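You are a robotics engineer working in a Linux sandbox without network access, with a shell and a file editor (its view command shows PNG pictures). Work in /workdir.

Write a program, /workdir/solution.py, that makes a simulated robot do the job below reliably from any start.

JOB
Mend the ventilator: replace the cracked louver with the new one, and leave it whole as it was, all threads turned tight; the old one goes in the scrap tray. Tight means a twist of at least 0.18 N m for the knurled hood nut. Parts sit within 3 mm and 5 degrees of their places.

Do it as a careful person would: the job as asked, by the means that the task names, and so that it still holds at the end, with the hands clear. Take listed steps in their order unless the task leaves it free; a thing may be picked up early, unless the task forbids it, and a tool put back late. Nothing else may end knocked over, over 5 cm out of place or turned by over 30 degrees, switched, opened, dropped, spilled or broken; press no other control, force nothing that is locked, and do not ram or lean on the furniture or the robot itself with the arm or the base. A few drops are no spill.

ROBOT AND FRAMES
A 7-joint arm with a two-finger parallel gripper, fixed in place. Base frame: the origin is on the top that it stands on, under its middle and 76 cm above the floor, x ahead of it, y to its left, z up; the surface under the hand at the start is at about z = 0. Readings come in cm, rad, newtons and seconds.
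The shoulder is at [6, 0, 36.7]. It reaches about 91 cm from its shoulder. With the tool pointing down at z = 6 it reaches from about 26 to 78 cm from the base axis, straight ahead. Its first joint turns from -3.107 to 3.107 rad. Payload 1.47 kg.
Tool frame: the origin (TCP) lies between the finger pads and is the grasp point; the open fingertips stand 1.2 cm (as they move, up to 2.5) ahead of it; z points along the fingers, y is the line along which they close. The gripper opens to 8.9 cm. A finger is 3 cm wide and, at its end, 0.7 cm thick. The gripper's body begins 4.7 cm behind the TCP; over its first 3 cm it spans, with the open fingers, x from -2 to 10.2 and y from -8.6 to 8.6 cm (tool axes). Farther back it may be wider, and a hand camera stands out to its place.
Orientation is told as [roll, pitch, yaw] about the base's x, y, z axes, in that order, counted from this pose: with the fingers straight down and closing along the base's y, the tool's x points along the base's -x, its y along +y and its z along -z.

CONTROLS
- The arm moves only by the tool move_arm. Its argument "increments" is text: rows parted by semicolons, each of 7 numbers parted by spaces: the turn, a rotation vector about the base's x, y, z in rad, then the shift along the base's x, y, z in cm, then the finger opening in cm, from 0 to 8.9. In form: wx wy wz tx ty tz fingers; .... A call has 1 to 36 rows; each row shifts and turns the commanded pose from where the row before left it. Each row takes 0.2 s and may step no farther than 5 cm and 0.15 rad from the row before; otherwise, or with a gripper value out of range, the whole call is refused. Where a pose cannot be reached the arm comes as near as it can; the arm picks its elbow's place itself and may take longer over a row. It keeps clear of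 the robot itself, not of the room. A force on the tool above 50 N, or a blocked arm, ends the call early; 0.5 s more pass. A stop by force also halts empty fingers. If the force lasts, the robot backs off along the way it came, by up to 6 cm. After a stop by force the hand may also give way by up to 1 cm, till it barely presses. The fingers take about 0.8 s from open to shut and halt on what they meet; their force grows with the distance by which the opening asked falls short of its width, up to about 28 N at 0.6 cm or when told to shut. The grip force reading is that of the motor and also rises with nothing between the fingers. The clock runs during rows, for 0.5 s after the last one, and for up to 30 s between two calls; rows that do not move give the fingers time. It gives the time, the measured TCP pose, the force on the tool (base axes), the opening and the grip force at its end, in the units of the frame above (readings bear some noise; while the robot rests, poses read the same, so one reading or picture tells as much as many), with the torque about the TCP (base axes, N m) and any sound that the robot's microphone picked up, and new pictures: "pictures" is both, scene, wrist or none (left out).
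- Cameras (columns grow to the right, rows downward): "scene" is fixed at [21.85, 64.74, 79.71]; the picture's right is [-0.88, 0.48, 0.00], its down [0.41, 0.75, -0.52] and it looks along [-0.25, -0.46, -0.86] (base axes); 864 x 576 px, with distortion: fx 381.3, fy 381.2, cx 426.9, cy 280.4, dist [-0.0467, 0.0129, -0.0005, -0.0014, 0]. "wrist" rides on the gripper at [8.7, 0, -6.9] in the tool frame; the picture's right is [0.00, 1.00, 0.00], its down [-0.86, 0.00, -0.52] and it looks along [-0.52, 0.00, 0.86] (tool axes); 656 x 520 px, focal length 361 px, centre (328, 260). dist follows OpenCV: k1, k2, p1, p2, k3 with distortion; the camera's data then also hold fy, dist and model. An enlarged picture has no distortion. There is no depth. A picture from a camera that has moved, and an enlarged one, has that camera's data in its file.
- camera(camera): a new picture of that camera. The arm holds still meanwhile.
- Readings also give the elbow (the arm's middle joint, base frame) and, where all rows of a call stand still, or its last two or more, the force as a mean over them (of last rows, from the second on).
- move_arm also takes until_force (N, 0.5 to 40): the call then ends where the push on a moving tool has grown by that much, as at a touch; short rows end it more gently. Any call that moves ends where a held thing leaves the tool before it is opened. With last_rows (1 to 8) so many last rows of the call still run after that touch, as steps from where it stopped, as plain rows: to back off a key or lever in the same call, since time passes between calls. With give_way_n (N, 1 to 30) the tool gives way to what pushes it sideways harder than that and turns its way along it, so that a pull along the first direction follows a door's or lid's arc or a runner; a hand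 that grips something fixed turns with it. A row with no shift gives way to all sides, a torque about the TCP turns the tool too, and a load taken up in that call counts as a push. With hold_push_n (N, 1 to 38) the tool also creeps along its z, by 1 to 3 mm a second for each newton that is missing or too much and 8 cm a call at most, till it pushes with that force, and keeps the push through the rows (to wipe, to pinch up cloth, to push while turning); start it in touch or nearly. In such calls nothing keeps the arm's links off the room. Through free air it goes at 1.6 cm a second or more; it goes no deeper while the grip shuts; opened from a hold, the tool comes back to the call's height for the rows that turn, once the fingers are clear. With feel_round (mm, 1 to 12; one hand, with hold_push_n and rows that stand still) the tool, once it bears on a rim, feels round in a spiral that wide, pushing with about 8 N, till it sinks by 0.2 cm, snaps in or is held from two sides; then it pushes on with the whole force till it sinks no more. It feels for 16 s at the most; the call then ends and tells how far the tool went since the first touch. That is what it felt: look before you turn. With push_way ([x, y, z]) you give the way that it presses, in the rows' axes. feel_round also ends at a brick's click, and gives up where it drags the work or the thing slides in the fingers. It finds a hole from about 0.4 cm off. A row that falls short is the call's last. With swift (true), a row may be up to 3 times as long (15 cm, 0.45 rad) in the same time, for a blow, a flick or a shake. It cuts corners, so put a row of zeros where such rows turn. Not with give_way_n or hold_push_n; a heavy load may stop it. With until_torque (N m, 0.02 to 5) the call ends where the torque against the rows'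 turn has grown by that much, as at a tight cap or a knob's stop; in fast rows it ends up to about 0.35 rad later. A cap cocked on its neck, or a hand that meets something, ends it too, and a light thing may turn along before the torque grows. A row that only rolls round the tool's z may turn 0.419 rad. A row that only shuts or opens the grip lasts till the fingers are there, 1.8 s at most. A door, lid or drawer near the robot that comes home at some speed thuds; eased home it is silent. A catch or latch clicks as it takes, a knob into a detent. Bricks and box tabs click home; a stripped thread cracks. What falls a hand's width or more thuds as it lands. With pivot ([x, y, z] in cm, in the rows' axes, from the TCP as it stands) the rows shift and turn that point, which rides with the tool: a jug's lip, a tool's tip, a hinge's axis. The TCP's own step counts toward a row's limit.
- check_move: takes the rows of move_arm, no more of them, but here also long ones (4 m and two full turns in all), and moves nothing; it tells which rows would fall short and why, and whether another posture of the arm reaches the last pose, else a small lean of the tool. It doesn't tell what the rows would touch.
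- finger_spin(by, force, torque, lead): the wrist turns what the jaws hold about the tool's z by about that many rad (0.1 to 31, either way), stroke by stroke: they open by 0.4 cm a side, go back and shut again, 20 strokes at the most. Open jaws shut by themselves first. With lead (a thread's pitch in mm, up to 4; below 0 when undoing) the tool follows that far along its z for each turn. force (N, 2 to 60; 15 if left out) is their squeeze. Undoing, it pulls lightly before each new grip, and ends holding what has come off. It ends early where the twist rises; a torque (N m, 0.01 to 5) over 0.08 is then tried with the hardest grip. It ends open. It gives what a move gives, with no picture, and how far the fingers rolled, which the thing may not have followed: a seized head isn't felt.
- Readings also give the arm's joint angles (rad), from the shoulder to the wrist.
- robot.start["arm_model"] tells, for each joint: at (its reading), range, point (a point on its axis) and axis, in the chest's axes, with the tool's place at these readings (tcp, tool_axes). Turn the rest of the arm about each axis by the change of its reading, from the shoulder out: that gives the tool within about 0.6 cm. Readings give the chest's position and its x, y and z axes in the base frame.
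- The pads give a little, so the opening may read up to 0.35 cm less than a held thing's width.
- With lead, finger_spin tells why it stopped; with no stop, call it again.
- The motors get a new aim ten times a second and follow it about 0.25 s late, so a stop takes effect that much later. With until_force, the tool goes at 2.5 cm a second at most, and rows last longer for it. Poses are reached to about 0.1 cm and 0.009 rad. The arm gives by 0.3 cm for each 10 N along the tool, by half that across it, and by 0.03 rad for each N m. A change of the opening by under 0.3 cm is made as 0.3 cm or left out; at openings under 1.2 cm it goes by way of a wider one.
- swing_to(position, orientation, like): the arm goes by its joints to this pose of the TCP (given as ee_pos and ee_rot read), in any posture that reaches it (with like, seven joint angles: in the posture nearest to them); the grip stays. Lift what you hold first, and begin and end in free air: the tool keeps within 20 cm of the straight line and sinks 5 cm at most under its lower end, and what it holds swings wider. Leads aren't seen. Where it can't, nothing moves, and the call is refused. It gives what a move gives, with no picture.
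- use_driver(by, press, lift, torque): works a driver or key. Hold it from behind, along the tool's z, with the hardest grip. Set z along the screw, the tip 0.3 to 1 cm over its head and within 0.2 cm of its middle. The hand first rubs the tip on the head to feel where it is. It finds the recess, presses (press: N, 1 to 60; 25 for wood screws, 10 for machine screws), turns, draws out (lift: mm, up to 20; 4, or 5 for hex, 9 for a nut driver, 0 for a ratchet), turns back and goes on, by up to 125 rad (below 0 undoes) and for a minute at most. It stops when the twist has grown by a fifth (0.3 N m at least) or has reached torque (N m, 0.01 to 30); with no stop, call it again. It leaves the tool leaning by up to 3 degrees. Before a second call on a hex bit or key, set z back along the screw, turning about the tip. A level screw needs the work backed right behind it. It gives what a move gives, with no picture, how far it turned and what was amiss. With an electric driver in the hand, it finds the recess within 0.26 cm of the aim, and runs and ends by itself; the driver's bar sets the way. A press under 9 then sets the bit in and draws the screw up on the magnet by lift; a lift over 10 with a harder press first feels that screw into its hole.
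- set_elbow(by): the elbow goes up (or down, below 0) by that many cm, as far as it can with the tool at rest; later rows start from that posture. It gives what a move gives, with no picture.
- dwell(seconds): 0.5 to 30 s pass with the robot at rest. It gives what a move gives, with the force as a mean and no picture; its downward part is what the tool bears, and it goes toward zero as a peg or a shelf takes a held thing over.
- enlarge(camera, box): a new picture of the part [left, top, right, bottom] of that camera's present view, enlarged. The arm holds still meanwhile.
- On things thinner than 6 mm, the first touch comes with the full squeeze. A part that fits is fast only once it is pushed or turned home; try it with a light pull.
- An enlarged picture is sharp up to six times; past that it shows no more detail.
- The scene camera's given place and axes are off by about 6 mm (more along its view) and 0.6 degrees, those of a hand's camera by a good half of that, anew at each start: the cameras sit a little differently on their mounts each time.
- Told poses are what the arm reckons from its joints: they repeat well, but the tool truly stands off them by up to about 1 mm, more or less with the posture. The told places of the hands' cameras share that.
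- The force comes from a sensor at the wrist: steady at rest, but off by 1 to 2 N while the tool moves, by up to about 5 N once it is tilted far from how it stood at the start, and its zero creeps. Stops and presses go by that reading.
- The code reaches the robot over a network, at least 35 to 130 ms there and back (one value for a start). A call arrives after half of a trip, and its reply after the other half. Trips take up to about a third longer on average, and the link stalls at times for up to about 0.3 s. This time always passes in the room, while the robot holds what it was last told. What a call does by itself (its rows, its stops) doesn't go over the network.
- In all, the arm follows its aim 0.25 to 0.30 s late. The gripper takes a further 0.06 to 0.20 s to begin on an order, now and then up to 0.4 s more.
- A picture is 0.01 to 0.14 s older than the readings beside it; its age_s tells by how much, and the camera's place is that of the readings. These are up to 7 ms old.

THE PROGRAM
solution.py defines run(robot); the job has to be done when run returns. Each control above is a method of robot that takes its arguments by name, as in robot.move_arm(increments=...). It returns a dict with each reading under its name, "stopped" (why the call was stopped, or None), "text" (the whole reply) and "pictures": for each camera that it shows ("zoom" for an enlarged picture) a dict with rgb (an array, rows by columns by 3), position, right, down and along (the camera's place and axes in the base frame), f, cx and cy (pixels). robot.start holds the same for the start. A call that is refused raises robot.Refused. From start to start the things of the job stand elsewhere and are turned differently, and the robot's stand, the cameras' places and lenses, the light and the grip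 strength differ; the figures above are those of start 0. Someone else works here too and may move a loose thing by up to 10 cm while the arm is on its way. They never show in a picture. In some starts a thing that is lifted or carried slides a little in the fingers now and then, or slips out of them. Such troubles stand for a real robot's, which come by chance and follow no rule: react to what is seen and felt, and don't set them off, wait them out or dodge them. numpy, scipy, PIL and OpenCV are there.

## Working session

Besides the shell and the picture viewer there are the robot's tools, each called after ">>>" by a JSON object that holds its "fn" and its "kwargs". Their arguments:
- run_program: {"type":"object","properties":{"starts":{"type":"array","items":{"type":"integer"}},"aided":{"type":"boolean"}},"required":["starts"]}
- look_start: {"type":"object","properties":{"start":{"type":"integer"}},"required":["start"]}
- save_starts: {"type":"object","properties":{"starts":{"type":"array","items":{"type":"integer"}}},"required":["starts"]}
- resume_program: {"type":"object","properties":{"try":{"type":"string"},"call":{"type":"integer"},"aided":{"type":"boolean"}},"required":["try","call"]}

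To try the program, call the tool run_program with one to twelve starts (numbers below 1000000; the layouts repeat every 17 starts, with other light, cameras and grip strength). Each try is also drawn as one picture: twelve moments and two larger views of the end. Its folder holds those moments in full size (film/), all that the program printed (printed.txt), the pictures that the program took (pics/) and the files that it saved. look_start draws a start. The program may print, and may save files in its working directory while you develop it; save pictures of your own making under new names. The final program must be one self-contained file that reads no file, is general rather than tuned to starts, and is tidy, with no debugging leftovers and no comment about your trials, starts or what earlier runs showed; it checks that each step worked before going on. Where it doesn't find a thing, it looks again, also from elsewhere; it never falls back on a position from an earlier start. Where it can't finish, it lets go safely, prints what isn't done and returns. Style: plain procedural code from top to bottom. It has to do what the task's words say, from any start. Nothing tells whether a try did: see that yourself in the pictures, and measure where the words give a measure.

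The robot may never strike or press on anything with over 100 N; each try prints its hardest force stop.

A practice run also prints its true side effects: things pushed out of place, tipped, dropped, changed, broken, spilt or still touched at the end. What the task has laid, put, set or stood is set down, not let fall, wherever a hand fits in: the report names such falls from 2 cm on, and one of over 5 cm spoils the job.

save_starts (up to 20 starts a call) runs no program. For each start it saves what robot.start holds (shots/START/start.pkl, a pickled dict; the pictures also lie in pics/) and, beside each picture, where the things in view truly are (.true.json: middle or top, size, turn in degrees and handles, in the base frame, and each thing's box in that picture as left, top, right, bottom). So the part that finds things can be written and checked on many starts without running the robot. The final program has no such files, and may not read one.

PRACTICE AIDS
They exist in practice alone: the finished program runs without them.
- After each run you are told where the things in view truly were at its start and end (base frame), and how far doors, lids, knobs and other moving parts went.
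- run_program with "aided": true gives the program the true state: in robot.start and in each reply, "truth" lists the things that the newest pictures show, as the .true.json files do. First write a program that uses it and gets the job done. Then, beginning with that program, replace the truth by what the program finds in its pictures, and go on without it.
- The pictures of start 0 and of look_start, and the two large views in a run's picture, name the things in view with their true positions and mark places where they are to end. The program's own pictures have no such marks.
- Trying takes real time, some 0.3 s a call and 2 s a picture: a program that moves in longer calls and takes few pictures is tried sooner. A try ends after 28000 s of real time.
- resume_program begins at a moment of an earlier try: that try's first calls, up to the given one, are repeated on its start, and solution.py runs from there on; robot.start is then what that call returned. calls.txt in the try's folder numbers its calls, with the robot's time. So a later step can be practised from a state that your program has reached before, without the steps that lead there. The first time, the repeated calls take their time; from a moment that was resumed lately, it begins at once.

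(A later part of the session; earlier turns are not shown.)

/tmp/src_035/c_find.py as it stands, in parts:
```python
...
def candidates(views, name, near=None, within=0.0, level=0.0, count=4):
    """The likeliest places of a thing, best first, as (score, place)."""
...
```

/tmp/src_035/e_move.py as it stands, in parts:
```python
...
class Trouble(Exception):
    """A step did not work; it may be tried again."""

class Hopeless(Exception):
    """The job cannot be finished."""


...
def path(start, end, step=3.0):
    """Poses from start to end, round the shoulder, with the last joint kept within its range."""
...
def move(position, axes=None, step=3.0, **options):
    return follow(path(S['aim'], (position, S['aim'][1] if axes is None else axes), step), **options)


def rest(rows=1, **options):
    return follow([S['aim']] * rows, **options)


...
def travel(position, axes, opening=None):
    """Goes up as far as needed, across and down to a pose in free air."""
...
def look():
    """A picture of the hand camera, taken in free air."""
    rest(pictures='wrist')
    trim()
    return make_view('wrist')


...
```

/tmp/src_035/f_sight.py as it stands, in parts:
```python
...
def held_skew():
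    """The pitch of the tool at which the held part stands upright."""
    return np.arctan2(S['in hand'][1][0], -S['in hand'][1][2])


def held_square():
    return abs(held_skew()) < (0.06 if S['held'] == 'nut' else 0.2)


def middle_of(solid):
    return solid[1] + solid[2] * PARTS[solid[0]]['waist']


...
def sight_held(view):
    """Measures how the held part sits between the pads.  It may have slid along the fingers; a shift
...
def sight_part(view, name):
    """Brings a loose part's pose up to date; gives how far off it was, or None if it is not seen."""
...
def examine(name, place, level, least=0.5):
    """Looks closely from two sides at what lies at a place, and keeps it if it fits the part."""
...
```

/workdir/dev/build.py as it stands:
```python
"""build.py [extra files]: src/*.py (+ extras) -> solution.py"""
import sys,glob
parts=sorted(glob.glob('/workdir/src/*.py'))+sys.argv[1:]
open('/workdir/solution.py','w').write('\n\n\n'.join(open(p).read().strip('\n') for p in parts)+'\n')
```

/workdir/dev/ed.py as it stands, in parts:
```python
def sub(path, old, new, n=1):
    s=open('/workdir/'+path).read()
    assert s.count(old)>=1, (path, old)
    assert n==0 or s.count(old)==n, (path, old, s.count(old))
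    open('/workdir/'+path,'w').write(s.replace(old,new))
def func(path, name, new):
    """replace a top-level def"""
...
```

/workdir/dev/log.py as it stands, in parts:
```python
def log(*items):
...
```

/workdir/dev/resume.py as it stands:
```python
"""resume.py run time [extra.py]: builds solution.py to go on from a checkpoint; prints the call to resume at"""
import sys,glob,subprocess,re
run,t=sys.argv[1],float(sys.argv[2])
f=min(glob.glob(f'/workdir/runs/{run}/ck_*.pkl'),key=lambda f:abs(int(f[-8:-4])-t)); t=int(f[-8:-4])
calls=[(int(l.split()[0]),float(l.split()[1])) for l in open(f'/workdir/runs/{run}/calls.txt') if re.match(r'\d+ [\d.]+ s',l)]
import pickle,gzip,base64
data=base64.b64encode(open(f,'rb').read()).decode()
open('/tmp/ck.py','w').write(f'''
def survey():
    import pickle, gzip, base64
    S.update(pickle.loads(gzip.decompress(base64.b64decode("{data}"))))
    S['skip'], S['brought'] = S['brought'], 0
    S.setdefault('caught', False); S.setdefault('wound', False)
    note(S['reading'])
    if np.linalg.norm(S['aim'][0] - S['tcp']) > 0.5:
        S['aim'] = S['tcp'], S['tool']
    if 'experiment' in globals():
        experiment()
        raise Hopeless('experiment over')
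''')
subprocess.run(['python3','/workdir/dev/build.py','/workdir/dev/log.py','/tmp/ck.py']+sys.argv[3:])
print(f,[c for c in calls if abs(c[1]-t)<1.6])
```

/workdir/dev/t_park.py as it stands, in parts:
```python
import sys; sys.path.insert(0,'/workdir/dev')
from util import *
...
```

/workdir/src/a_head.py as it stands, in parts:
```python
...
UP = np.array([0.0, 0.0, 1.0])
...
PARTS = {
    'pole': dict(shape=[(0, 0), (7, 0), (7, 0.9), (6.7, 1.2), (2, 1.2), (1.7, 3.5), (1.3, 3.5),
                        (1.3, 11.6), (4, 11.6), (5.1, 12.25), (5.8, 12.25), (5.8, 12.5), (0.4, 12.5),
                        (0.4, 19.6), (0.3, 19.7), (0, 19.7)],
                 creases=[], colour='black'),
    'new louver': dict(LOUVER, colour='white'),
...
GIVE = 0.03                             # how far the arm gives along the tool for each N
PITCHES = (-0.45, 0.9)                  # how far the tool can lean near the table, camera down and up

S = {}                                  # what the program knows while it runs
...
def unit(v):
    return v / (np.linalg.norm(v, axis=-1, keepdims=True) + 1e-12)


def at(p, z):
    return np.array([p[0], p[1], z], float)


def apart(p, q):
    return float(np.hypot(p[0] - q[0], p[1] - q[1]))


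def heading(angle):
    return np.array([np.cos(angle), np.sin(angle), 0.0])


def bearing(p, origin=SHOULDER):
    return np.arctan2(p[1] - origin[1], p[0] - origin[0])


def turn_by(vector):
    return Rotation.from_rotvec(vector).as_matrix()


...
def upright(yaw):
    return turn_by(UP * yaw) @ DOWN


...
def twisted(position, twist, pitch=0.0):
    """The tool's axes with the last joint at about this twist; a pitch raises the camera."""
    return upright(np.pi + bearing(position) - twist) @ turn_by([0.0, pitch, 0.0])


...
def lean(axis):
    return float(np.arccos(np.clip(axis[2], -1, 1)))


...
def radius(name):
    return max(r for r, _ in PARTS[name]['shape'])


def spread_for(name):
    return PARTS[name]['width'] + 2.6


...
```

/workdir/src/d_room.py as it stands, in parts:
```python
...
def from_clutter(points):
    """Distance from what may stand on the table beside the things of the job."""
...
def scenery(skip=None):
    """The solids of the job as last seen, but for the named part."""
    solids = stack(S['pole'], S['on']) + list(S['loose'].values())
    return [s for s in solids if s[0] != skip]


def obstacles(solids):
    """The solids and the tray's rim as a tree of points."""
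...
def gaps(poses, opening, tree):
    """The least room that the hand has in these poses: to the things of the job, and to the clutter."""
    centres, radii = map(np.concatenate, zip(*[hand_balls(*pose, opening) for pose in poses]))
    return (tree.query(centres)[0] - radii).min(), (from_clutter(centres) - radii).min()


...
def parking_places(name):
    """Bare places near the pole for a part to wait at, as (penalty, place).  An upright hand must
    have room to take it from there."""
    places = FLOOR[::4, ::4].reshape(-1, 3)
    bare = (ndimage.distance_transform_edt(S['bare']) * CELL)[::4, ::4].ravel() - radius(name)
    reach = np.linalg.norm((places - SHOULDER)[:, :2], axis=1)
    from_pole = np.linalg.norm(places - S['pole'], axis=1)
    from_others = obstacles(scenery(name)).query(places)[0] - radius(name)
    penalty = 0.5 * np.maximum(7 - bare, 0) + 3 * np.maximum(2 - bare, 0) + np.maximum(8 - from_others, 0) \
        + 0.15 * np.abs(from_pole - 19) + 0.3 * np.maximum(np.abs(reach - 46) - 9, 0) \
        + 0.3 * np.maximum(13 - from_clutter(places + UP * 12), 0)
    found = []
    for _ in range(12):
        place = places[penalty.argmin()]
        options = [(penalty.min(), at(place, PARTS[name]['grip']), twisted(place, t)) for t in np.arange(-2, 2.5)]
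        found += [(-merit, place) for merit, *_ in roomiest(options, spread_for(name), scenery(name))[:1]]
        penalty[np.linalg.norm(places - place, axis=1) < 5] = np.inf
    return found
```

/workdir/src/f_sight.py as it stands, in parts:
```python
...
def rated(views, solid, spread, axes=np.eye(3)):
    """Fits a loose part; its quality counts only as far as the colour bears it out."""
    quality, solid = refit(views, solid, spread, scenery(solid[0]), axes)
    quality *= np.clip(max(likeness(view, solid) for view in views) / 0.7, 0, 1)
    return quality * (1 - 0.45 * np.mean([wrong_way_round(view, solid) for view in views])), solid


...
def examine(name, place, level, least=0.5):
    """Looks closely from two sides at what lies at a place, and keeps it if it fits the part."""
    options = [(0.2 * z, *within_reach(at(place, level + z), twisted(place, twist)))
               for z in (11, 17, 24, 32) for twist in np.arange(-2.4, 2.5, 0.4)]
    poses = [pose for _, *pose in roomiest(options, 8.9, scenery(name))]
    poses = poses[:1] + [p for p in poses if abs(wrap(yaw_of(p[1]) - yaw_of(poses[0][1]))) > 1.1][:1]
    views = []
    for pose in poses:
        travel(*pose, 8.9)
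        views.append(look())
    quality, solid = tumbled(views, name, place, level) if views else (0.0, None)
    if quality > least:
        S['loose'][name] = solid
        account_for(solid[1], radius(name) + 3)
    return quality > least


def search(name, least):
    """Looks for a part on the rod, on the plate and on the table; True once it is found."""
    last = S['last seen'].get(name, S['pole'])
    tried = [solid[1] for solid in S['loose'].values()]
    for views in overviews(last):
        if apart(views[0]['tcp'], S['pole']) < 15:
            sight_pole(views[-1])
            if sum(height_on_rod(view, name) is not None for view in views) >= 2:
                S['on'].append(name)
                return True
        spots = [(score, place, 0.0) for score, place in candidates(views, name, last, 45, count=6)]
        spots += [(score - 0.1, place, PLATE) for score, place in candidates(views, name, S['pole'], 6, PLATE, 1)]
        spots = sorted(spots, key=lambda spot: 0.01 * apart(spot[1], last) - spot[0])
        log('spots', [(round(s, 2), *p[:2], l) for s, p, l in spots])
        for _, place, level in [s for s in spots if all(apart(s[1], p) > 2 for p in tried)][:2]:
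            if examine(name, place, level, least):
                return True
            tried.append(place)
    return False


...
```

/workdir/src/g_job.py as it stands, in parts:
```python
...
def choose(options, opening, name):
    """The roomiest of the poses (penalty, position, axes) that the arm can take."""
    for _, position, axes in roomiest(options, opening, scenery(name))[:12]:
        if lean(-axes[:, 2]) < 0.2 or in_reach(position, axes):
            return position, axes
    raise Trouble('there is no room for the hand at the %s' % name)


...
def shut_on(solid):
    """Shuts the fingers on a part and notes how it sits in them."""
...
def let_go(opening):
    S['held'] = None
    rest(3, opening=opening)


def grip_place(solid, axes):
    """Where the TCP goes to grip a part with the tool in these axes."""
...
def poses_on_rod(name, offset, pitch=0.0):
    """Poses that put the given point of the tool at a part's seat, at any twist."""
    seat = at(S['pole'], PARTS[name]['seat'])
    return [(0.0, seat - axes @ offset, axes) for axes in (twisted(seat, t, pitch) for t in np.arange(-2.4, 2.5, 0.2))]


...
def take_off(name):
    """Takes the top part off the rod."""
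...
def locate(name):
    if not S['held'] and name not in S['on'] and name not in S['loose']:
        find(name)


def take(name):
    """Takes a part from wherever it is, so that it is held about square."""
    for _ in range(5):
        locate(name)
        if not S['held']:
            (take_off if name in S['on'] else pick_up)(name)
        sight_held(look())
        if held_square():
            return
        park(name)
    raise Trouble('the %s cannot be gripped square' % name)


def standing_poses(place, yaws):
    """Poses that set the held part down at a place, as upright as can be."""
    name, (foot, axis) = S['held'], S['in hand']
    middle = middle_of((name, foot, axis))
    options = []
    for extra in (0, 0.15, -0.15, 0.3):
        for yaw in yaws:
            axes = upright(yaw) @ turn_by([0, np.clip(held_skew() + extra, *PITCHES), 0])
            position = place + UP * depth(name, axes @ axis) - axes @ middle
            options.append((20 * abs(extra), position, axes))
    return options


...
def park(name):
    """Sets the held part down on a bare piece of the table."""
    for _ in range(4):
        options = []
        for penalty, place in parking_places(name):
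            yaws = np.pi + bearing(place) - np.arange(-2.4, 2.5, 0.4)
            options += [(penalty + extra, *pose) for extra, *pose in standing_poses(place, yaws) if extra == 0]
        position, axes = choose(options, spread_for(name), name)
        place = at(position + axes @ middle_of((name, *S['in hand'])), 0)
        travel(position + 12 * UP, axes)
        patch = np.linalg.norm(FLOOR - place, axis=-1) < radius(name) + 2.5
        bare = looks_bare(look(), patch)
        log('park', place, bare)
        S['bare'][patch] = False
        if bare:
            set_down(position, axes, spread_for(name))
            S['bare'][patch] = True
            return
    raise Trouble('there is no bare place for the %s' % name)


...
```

View /tmp/m.png

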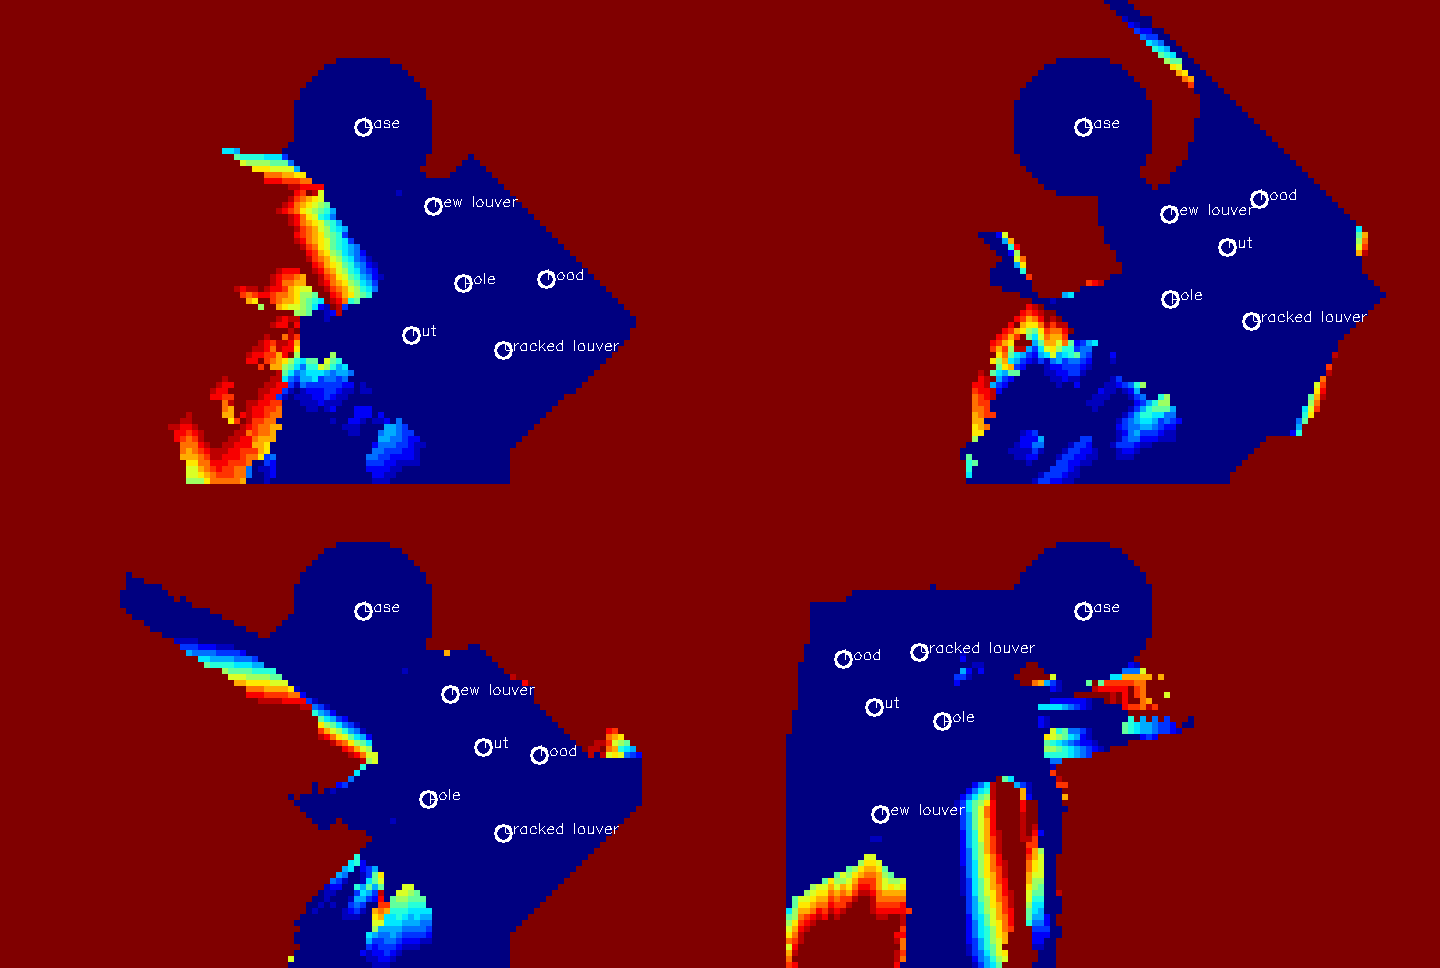

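```bash
cd /workdir && cat > /tmp/e4.py <<'EOF'
import sys; sys.path.insert(0,'/workdir/dev')
from ed import *
sub('src/e_move.py', '''class Hopeless(Exception):''', '''class NoRoom(Trouble):
    """Something is in the hand's way."""


class Hopeless(Exception):''')
sub('src/g_job.py', "raise Trouble('there is no room for the hand at the %s' % name)", "raise NoRoom('there is no room for the hand at the %s' % name)")
sub('src/a_head.py', "PITCHES = (-0.45, 0.9)                  # how far the tool can lean near the table, camera down and up",
 "PITCHES = np.linspace(-0.45, 0.9, 10)   # how the tool can lean near the table, camera down to up\nTWISTS = np.linspace(-2.4, 2.4, 25)     # where the last joint can stand")
func('src/g_job.py', 'grips', '''
def grips(solid, square):
    """The ways to grip a loose part, as (penalty, position, axes).  One that has tumbled is gripped
    so that it can be set down more upright; with square, the hand does not lean for one that stands."""
    name, foot, axis = solid
    if abs(axis[2]) > 0.99:
        yaws = np.pi + bearing(foot) - TWISTS
    else:
        yaws = np.arctan2(axis[1], axis[0]) + np.array([0, np.pi])
    options = []
    for yaw in yaws:
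        for pitch in [0.0] if square and axis[2] > 0.99 else PITCHES:
            axes = upright(yaw) @ turn_by([0, pitch, 0])
            skew = np.arctan2(axis @ axes[:, 0], -axis @ axes[:, 2])
            left = abs(skew - np.clip(skew, PITCHES[0], PITCHES[-1]))
            penalty = 12 * left + 2 * abs(pitch) + (lean(axis) < 0.8) * (4 * abs(skew) + 2 * (abs(skew) > 0.1))
            options.append((penalty, grip_place(solid, axes), axes))
    best = min(option[0] for option in options)
    return [option for option in options if option[0] < best + 7]
''')
func('src/g_job.py', 'pick_up', '''
def reach_for(name, options, opening):
    """Looks at a loose part once more and brings the open fingers round it, in the roomiest of the poses."""
    position, axes = choose(options, opening, name)
    offset = position - middle_of(S['loose'][name])
    travel(position - 5 * axes[:, 2], axes, opening)
    off = sight_part(look(), name)
    if off is None or off > 1.0:
        raise Trouble('the %s is not where it was' % name)
    position = middle_of(S['loose'][name]) + offset
    move(position - 4 * axes[:, 2], axes)
    if not move(position, axes, 0.5, until_force=5) and np.linalg.norm(S['tcp'] - position) > 0.4:
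        move(position - 5 * axes[:, 2], axes, 1.5)
        raise NoRoom('the fingers met something on their way to the %s' % name)


def draw_out(name):
    """Draws a part that lies against something into the open, by any grip that fits."""
    solid, opening = S['loose'][name], PARTS[name]['width'] + 1.6
    options = []
    for twist in TWISTS:
        for pitch in PITCHES:
            axes = twisted(solid[1], twist, pitch)
            across = unit(at(axes[:, 0], 0))
            options += [(2 * abs(pitch) + 2 * abs(x), grip_place(solid, axes) + x * across, axes)
                        for x in (-1, -0.5, 0, 0.5, 1)]
    reach_for(name, options, opening)
    (position, axes), middle, tree = S['aim'], middle_of(S['loose'].pop(name)), obstacles(scenery())

    def room(way):
        steps = np.linspace(0.25, 1, 4)[:, None] * way
        part = np.minimum(tree.query(middle + steps)[0], from_clutter(middle + steps)) - radius(name)
        return np.minimum(part, [gaps([(position + step, axes)], opening, tree)[0] for step in steps]).sum()

    way = max((length * heading(a) for length in (3, 6) for a in np.arange(16) * np.pi / 8), key=room)
    log('draw out', name, position - middle, axes[:, 1], axes[:, 2], way)
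    rest(4, opening=0.0)
    move(position + way + 0.2 * UP, axes, 0.5, until_force=5)
    S['last seen'][name] = middle + S['tcp'] - position
    let_go(opening)
    move(S['aim'][0] - 5 * axes[:, 2], axes, 1.5)
    examine(name, S['last seen'][name], 0.0)


def pick_up(name, square):
    """Grips a loose part and lifts it a little."""
    try:
        reach_for(name, grips(S['loose'][name], square), spread_for(name))
    except NoRoom:
        draw_out(name)
        raise
    shut_on(S['loose'][name])
    del S['loose'][name]
    position, axes = S['aim']
    move(position - 2.5 * axes[:, 2] + 2.5 * UP, axes, 1.5)
''')
func('src/g_job.py', 'take', '''
def take(name):
    """Takes a part from wherever it is, so that it is held about square."""
    for count in range(5):
        locate(name)
        if name in S['on']:
            take_off(name)
        elif not S['held']:
            pick_up(name, count > 0)
        sight_held(look())
        if held_square():
            return
        park(name)
    raise Trouble('the %s cannot be gripped square' % name)
''')
sub('src/g_job.py', "np.clip(held_skew() + extra, *PITCHES)", "np.clip(held_skew() + extra, PITCHES[0], PITCHES[-1])")
sub('src/g_job.py', "for t in np.arange(-2.4, 2.5, 0.2))]", "for t in TWISTS)]")
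sub('src/g_job.py', "yaws = np.pi + bearing(place) - np.arange(-2.4, 2.5, 0.4)", "yaws = np.pi + bearing(place) - TWISTS[::2]")
sub('src/f_sight.py', "for twist in np.arange(-2.4, 2.5, 0.4)]", "for twist in TWISTS[::2]]")
sub('src/d_room.py', "for t in np.arange(-2, 2.5)]", "for t in TWISTS[2::5]]")
sub('src/f_sight.py', "/ 0.7, 0, 1)\n    return quality * (1 - 0.45 *", "/ 0.75, 0, 1.2)\n    return quality * (1 - 0.6 *")
sub('src/f_sight.py', "spots = [(score, place, 0.0) for score, place in candidates(views, name, last, 45, count=6)]",
 "spots = [(score - 0.4 * (name == 'nut' and apart(place, S['pole']) < 7), place, 0.0)\n                 for score, place in candidates(views, name, last, 45, count=8)]")
EOF
python3 /tmp/e4.py && grep -n "PITCHES\|2.4, 2.5" src/*.py | cut -c1-160; grep -n "" runs/035_start125/calls.txt | sed -n '100,106p'; ls runs/035_start125/ck*
```

```text
src/a_head.py:42:PITCHES = np.linspace(-0.45, 0.9, 10)   # how the tool can lean near the table, camera down to up
src/g_job.py:57:        for pitch in [0.0] if square and axis[2] > 0.99 else PITCHES:
src/g_job.py:60:            left = abs(skew - np.clip(skew, PITCHES[0], PITCHES[-1]))
src/g_job.py:87:        for pitch in PITCHES:
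src/g_job.py:193:            axes = upright(yaw) @ turn_by([0, np.clip(held_skew() + extra, PITCHES[0], PITCHES[-1]), 0])
100:100 251.3 s move_arm
101:101 252.2 s move_arm
102:102 255.7 s move_arm
103:103 256.6 s move_arm
104:104 263.9 s move_arm
105:105 264.8 s move_arm
106:106 270.3 s move_arm
runs/035_start125/ck_0032.pkl
runs/035_start125/ck_0195.pkl
runs/035_start125/ck_0558.pkl
runs/035_start125/ck_0559.pkl
runs/035_start125/ck_0561.pkl
runs/035_start125/ck_0563.pkl
runs/035_start125/ck_0564.pkl
runs/035_start125/ck_0566.pkl
runs/035_start125/ck_0568.pkl
```

```bash
cd /workdir && python3 dev/resume.py 035_start125 195
```

```text
/workdir/runs/035_start125/ck_0195.pkl [(80, 193.7), (81, 195.4)]
```

>>> {"fn": "resume_program", "kwargs": {"try": "035_start125", "call": 81}}

```text
start 125: the program ran to its end; ended at 487 s after 115 calls; force stops 10, the hardest at 75 N; side effects: none; picture: runs/036_start125/film.png
truly, at the start (base frame, cm): cover pole middle [48.2, 26.2, 9.9], turned -139.0 degrees; louver middle [32.4, 35.8, 1.7], turned 49.0 degrees; rain hood middle [48.2, 26.2, 16.9], turned -139.0 degrees; knurled hood nut middle [48.2, 26.2, 19.7], turned -139.0 degrees; cracked louver middle [48.2, 26.2, 14.2], turned -139.0 degrees; scrap tray top [58.3, 38.5, 0.4], turned -135.0 degrees; cover pole leaflet middle [35.9, -7.4, 13.3], turned -121.0 degrees
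truly, at the end (base frame, cm): cover pole middle [48.2, 26.2, 9.9], turned -139.0 degrees; louver middle [32.4, 35.8, 1.7], turned 49.0 degrees; rain hood middle [48.1, 26.2, 16.9], turned -139.0 degrees; knurled hood nut middle [56.7, 45.7, 1.7], turned -138.0 degrees; cracked louver middle [48.1, 26.2, 14.2], turned -139.0 degrees; scrap tray top [58.4, 38.5, 0.4], turned -135.0 degrees; cover pole leaflet middle [38.3, -7.3, 13.3], turned -121.0 degrees; grey canvas swatch middle [68.0, -7.7, 1.5], turned 135.0 degrees
Trying again: the arm was stopped on its way: stopped in row 16: the force on the tool passed its limit at 63 N (the readings are from after the stop); the commanded pose is now the measured one
Trying again: the arm was stopped on its way: stopped in row 13: the force on the tool passed its limit at 75 N (the readings are from after the stop); the commanded pose is now the measured one
Trying again: the arm was stopped on its way: stopped in row 13: the force on the tool passed its limit at 56 N (the readings are from after the stop); the commanded pose is now the measured one
Trying again: the arm was stopped on its way: stopped in row 14: the force on the tool passed its limit at 50 N (the readings are from after the stop); the commanded pose is now the measured one
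Trying again: the arm was stopped on its way: stopped in row 15: the force on the tool passed its limit at 57 N (the readings are from after the stop); the commanded pose is now the measured one
Trying again: the arm was stopped on its way: stopped in row 15: the force on the tool passed its limit at 54 N (the readings are from after the stop); the commanded pose is now the measured one
Trying again: the arm was stopped on its way: stopped in row 15: the force on the tool passed its limit at 58 N (the readings are from after the stop); the commanded pose is now the measured one
Trying again: the arm was stopped on its way: stopped in row 14: the force on the tool passed its limit at 50 N (the readings are from after the stop); the commanded pose is now the measured one
Trying again: the arm was stopped on its way: stopped in row 14: the force on the tool passed its limit at 50 N (the readings are from after the stop); the commanded pose is now the measured one
Trying again: the arm was stopped on its way: stopped in row 15: the force on the tool passed its limit at 71 N (the readings are from after the stop); the commanded pose is now the measured one
Stopped: the nut could not be brought to its place. Not done: take the nut off; take the hood off; put the cracked louver in the scrap tray; put the new louver on; put the hood on; screw the nut on tight.
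```

```bash
cd /workdir && grep -v "bore\|free " runs/036_start125/log.txt | cut -c1-220 | head -30; cat runs/036_start125/calls.txt | sed -n '80,112p'; ls runs/036_start125/film
```

```text
195 STEP nut set_aside
212 spots [[0.88 57.00 45.50 0.00] [0.57 34.00 70.00 0.00] [0.26 53.00 29.00 0.00] [0.24 43.00 25.50 0.00] [0.46 45.50 0.00 0.00] [0.07 46.50 32.00 0.00] [0.06 43.00 29.50 0.00] [0.10 53.50 25.00 0.00]]
223 tumbled nut [[0.43 56.60 45.80 1.70 -0.64 0.77 0.00] [0.37 56.60 45.90 1.70 0.49 -0.87 0.00] [0.37 56.50 45.90 1.70 -0.88 0.48 0.00] [0.36 56.40 46.20 1.70 -0.54 0.46 0.71] [0.35 56.50 45.80 1.70 0.80 -0.60 0.00]]
235 tumbled nut [[0.19 35.20 71.80 1.70 -0.51 0.86 0.00] [0.18 35.40 71.80 1.70 -0.81 0.59 0.00] [0.18 36.10 72.80 1.70 -0.71 -0.03 0.71] [0.17 35.90 72.60 1.70 0.02 0.71 0.71] [0.16 36.00 73.00 1.40 0.00 0.00 1.00]]
253 pole [48.14 26.21 -0.04 0.04] 0.85
253 on rod nut 0.24 -0.99 18.05
253 on rod nut 0.13 -0.96 19.73
253 on rod nut 0.31 -0.95 17.84
253 spots [[0.87 56.50 45.50 0.00] [0.68 37.50 3.50 0.00] [0.25 54.00 27.50 12.50] [0.15 43.00 29.00 0.00] [0.12 53.50 28.50 0.00] [0.03 50.50 31.50 0.00] [0.12 50.00 20.50 0.00] [0.11 46.00 20.50 0.00] [0.02 54.00 24.50
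264 tumbled nut [[0.28 37.80 6.50 1.70 -0.89 0.45 0.00] [0.22 37.00 5.90 1.70 0.88 -0.48 0.00] [0.17 37.50 5.50 1.70 1.00 0.04 0.00] [0.06 36.80 6.40 1.70 -0.66 0.27 0.71] [0.06 37.30 7.30 1.70 -1.00 0.00 0.00]]
274 tumbled nut [[0.05 52.90 29.20 14.20 0.99 -0.13 0.00] [0.04 52.70 29.50 14.20 -0.20 0.68 0.71] [0.04 52.60 29.50 14.20 0.46 0.89 0.00] [0.04 52.70 29.30 14.20 -0.80 -0.60 0.00] [0.03 53.00 29.00 13.80 0.00 0.00 1.00]
292 spots [[0.87 56.50 45.00 0.00] [0.48 37.50 73.50 0.00] [0.53 -1.00 35.50 0.00] [0.47 3.00 39.50 0.00] [0.24 53.00 28.50 0.00] [0.24 43.50 23.50 0.00] [0.17 46.00 28.50 12.50] [0.09 45.00 31.50 0.00] [0.07 42.50 28.00
302 tumbled nut [[0.17 35.80 72.30 1.70 -0.86 0.51 0.00] [0.14 34.60 71.20 1.70 -0.47 0.88 0.00] [0.13 35.20 71.80 1.70 -0.51 0.86 0.00] [0.13 36.30 72.80 1.70 -0.89 0.46 0.00] [0.11 36.20 73.20 1.40 0.00 0.00 1.00]]
313 tumbled nut [[0.14 1.90 39.10 1.70 -0.31 0.63 0.71] [0.13 2.20 39.10 1.70 -0.69 0.72 0.00] [0.12 2.70 39.90 1.70 -0.64 0.30 0.71] [0.12 1.10 38.30 1.40 0.00 0.00 1.00] [0.11 2.80 39.70 1.70 -0.71 0.70 0.00]]
334 spots [[0.81 56.50 46.50 0.00] [0.49 32.50 33.00 0.00] [0.52 38.50 12.50 0.00] [0.49 39.00 5.00 0.00] [0.22 52.50 29.00 0.00] [0.24 43.50 23.50 0.00] [0.16 48.00 23.00 12.50] [0.07 53.50 23.50 0.00] [0.07 50.50 20.50
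347 tumbled nut [[0.01 30.10 35.00 0.90 0.00 0.00 -1.00] [0.00 30.50 35.70 1.40 0.00 0.00 1.00] [0.00 30.30 34.90 1.70 0.65 0.29 0.71] [0.00 30.10 35.20 1.70 -0.70 -0.07 0.71] [0.00 30.60 35.20 1.70 0.70 -0.06 0.71]]
360 tumbled nut []
380 spots [[0.92 56.50 45.00 0.00] [0.73 39.00 3.50 0.00] [0.56 25.00 61.00 0.00] [0.25 45.50 31.00 0.00] [0.24 44.50 26.50 12.50] [0.28 45.00 21.50 0.00] [0.14 42.50 27.00 0.00] [0.12 50.50 30.50 0.00] [0.12 50.50 21.50
392 tumbled nut [[0.20 22.90 59.70 1.70 -0.80 0.59 0.00] [0.20 23.00 60.00 1.70 -1.00 0.05 0.00] [0.19 23.00 59.90 1.70 -0.62 0.35 0.71] [0.19 23.10 60.00 1.70 -0.64 -0.30 0.71] [0.19 22.90 59.60 1.70 -0.63 0.78 0.00]]
402 tumbled nut [[0.38 44.40 30.40 2.90 -0.78 0.63 0.00] [0.29 45.50 30.80 2.90 -0.03 -1.00 0.00] [0.28 45.40 30.70 2.60 0.00 0.00 1.00] [0.25 45.10 30.50 2.90 -0.36 0.61 0.71] [0.22 45.20 30.40 2.90 -0.01 0.71 0.71]]
420 spots [[0.76 31.50 33.00 0.00] [0.64 38.50 6.00 0.00] [0.53 46.00 3.50 0.00] [0.53 43.50 -0.50 0.00] [0.25 42.50 25.50 0.00] [0.22 46.50 23.00 12.50] [0.24 51.00 21.50 0.00] [0.14 45.00 30.00 0.00] [0.16 46.00 20.50 
431 tumbled nut [[0.50 39.70 6.60 1.70 0.90 -0.43 0.00] [0.46 39.20 6.10 1.70 0.99 -0.12 0.00] [0.43 39.60 6.30 1.40 0.00 0.00 1.00] [0.42 38.90 5.80 1.70 -1.00 -0.02 0.00] [0.42 39.70 6.50 1.70 0.11 -0.99 0.00]]
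436 TROUBLE the arm was stopped on its way: stopped in row 16: the force on the tool passed its limit at 63 N (the readings are from after the stop); the commanded pose is now the measured one [43.01 4.97 20.70] 6.00 sto
442 TROUBLE the arm was stopped on its way: stopped in row 13: the force on the tool passed its limit at 75 N (the readings are from after the stop); the commanded pose is now the measured one [42.97 5.09 19.98] 6.00 sto
447 TROUBLE the arm was stopped on its way: stopped in row 13: the force on the tool passed its limit at 56 N (the readings are from after the stop); the commanded pose is now the measured one [42.73 5.26 19.00] 6.00 sto
452 TROUBLE the arm was stopped on its way: stopped in row 14: the force on the tool passed its limit at 50 N (the readings are from after the stop); the commanded pose is now the measured one [42.21 5.27 18.66] 6.00 sto
458 TROUBLE the arm was stopped on its way: stopped in row 15: the force on the tool passed its limit at 57 N (the readings are from after the stop); the commanded pose is now the measured one [42.95 5.34 18.18] 6.00 sto
463 TROUBLE the arm was stopped on its way: stopped in row 15: the force on the tool passed its limit at 54 N (the readings are from after the stop); the commanded pose is now the measured one [42.85 5.26 17.87] 6.00 sto
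469 TROUBLE the arm was stopped on its way: stopped in row 15: the force on the tool passed its limit at 58 N (the readings are from after the stop); the commanded pose is now the measured one [42.87 5.24 17.84] 6.00 sto
474 TROUBLE the arm was stopped on its way: stopped in row 14: the force on the tool passed its limit at 50 N (the readings are from after the stop); the commanded pose is now the measured one [42.29 5.40 17.96] 6.00 sto
80 193.7 s move_arm
81 195.4 s move_arm
82 200.5 s move_arm
83 201.4 s move_arm
84 206.0 s move_arm
85 206.9 s move_arm
86 211.5 s move_arm
87 212.3 s move_arm
88 217.9 s move_arm
89 218.8 s move_arm
90 221.9 s move_arm
91 222.8 s move_arm
92 230.5 s move_arm
93 231.3 s move_arm
94 234.5 s move_arm
95 235.4 s move_arm
96 241.4 s move_arm
97 242.3 s move_arm
98 246.8 s move_arm
99 247.7 s move_arm
100 252.3 s move_arm
101 253.2 s move_arm
102 259.3 s move_arm
103 260.2 s move_arm
104 263.3 s move_arm
105 264.2 s move_arm
106 269.2 s move_arm
107 270.1 s move_arm
108 273.2 s move_arm
109 274.1 s move_arm
110 279.8 s move_arm
111 280.7 s move_arm
112 285.2 s move_arm
00_0s.png
01_31s.png
02_59s.png
03_82s.png
04_105s.png
05_135s.png
06_163s.png
07_206s.png
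08_260s.png
09_327s.png
10_408s.png
11_487s.png
```

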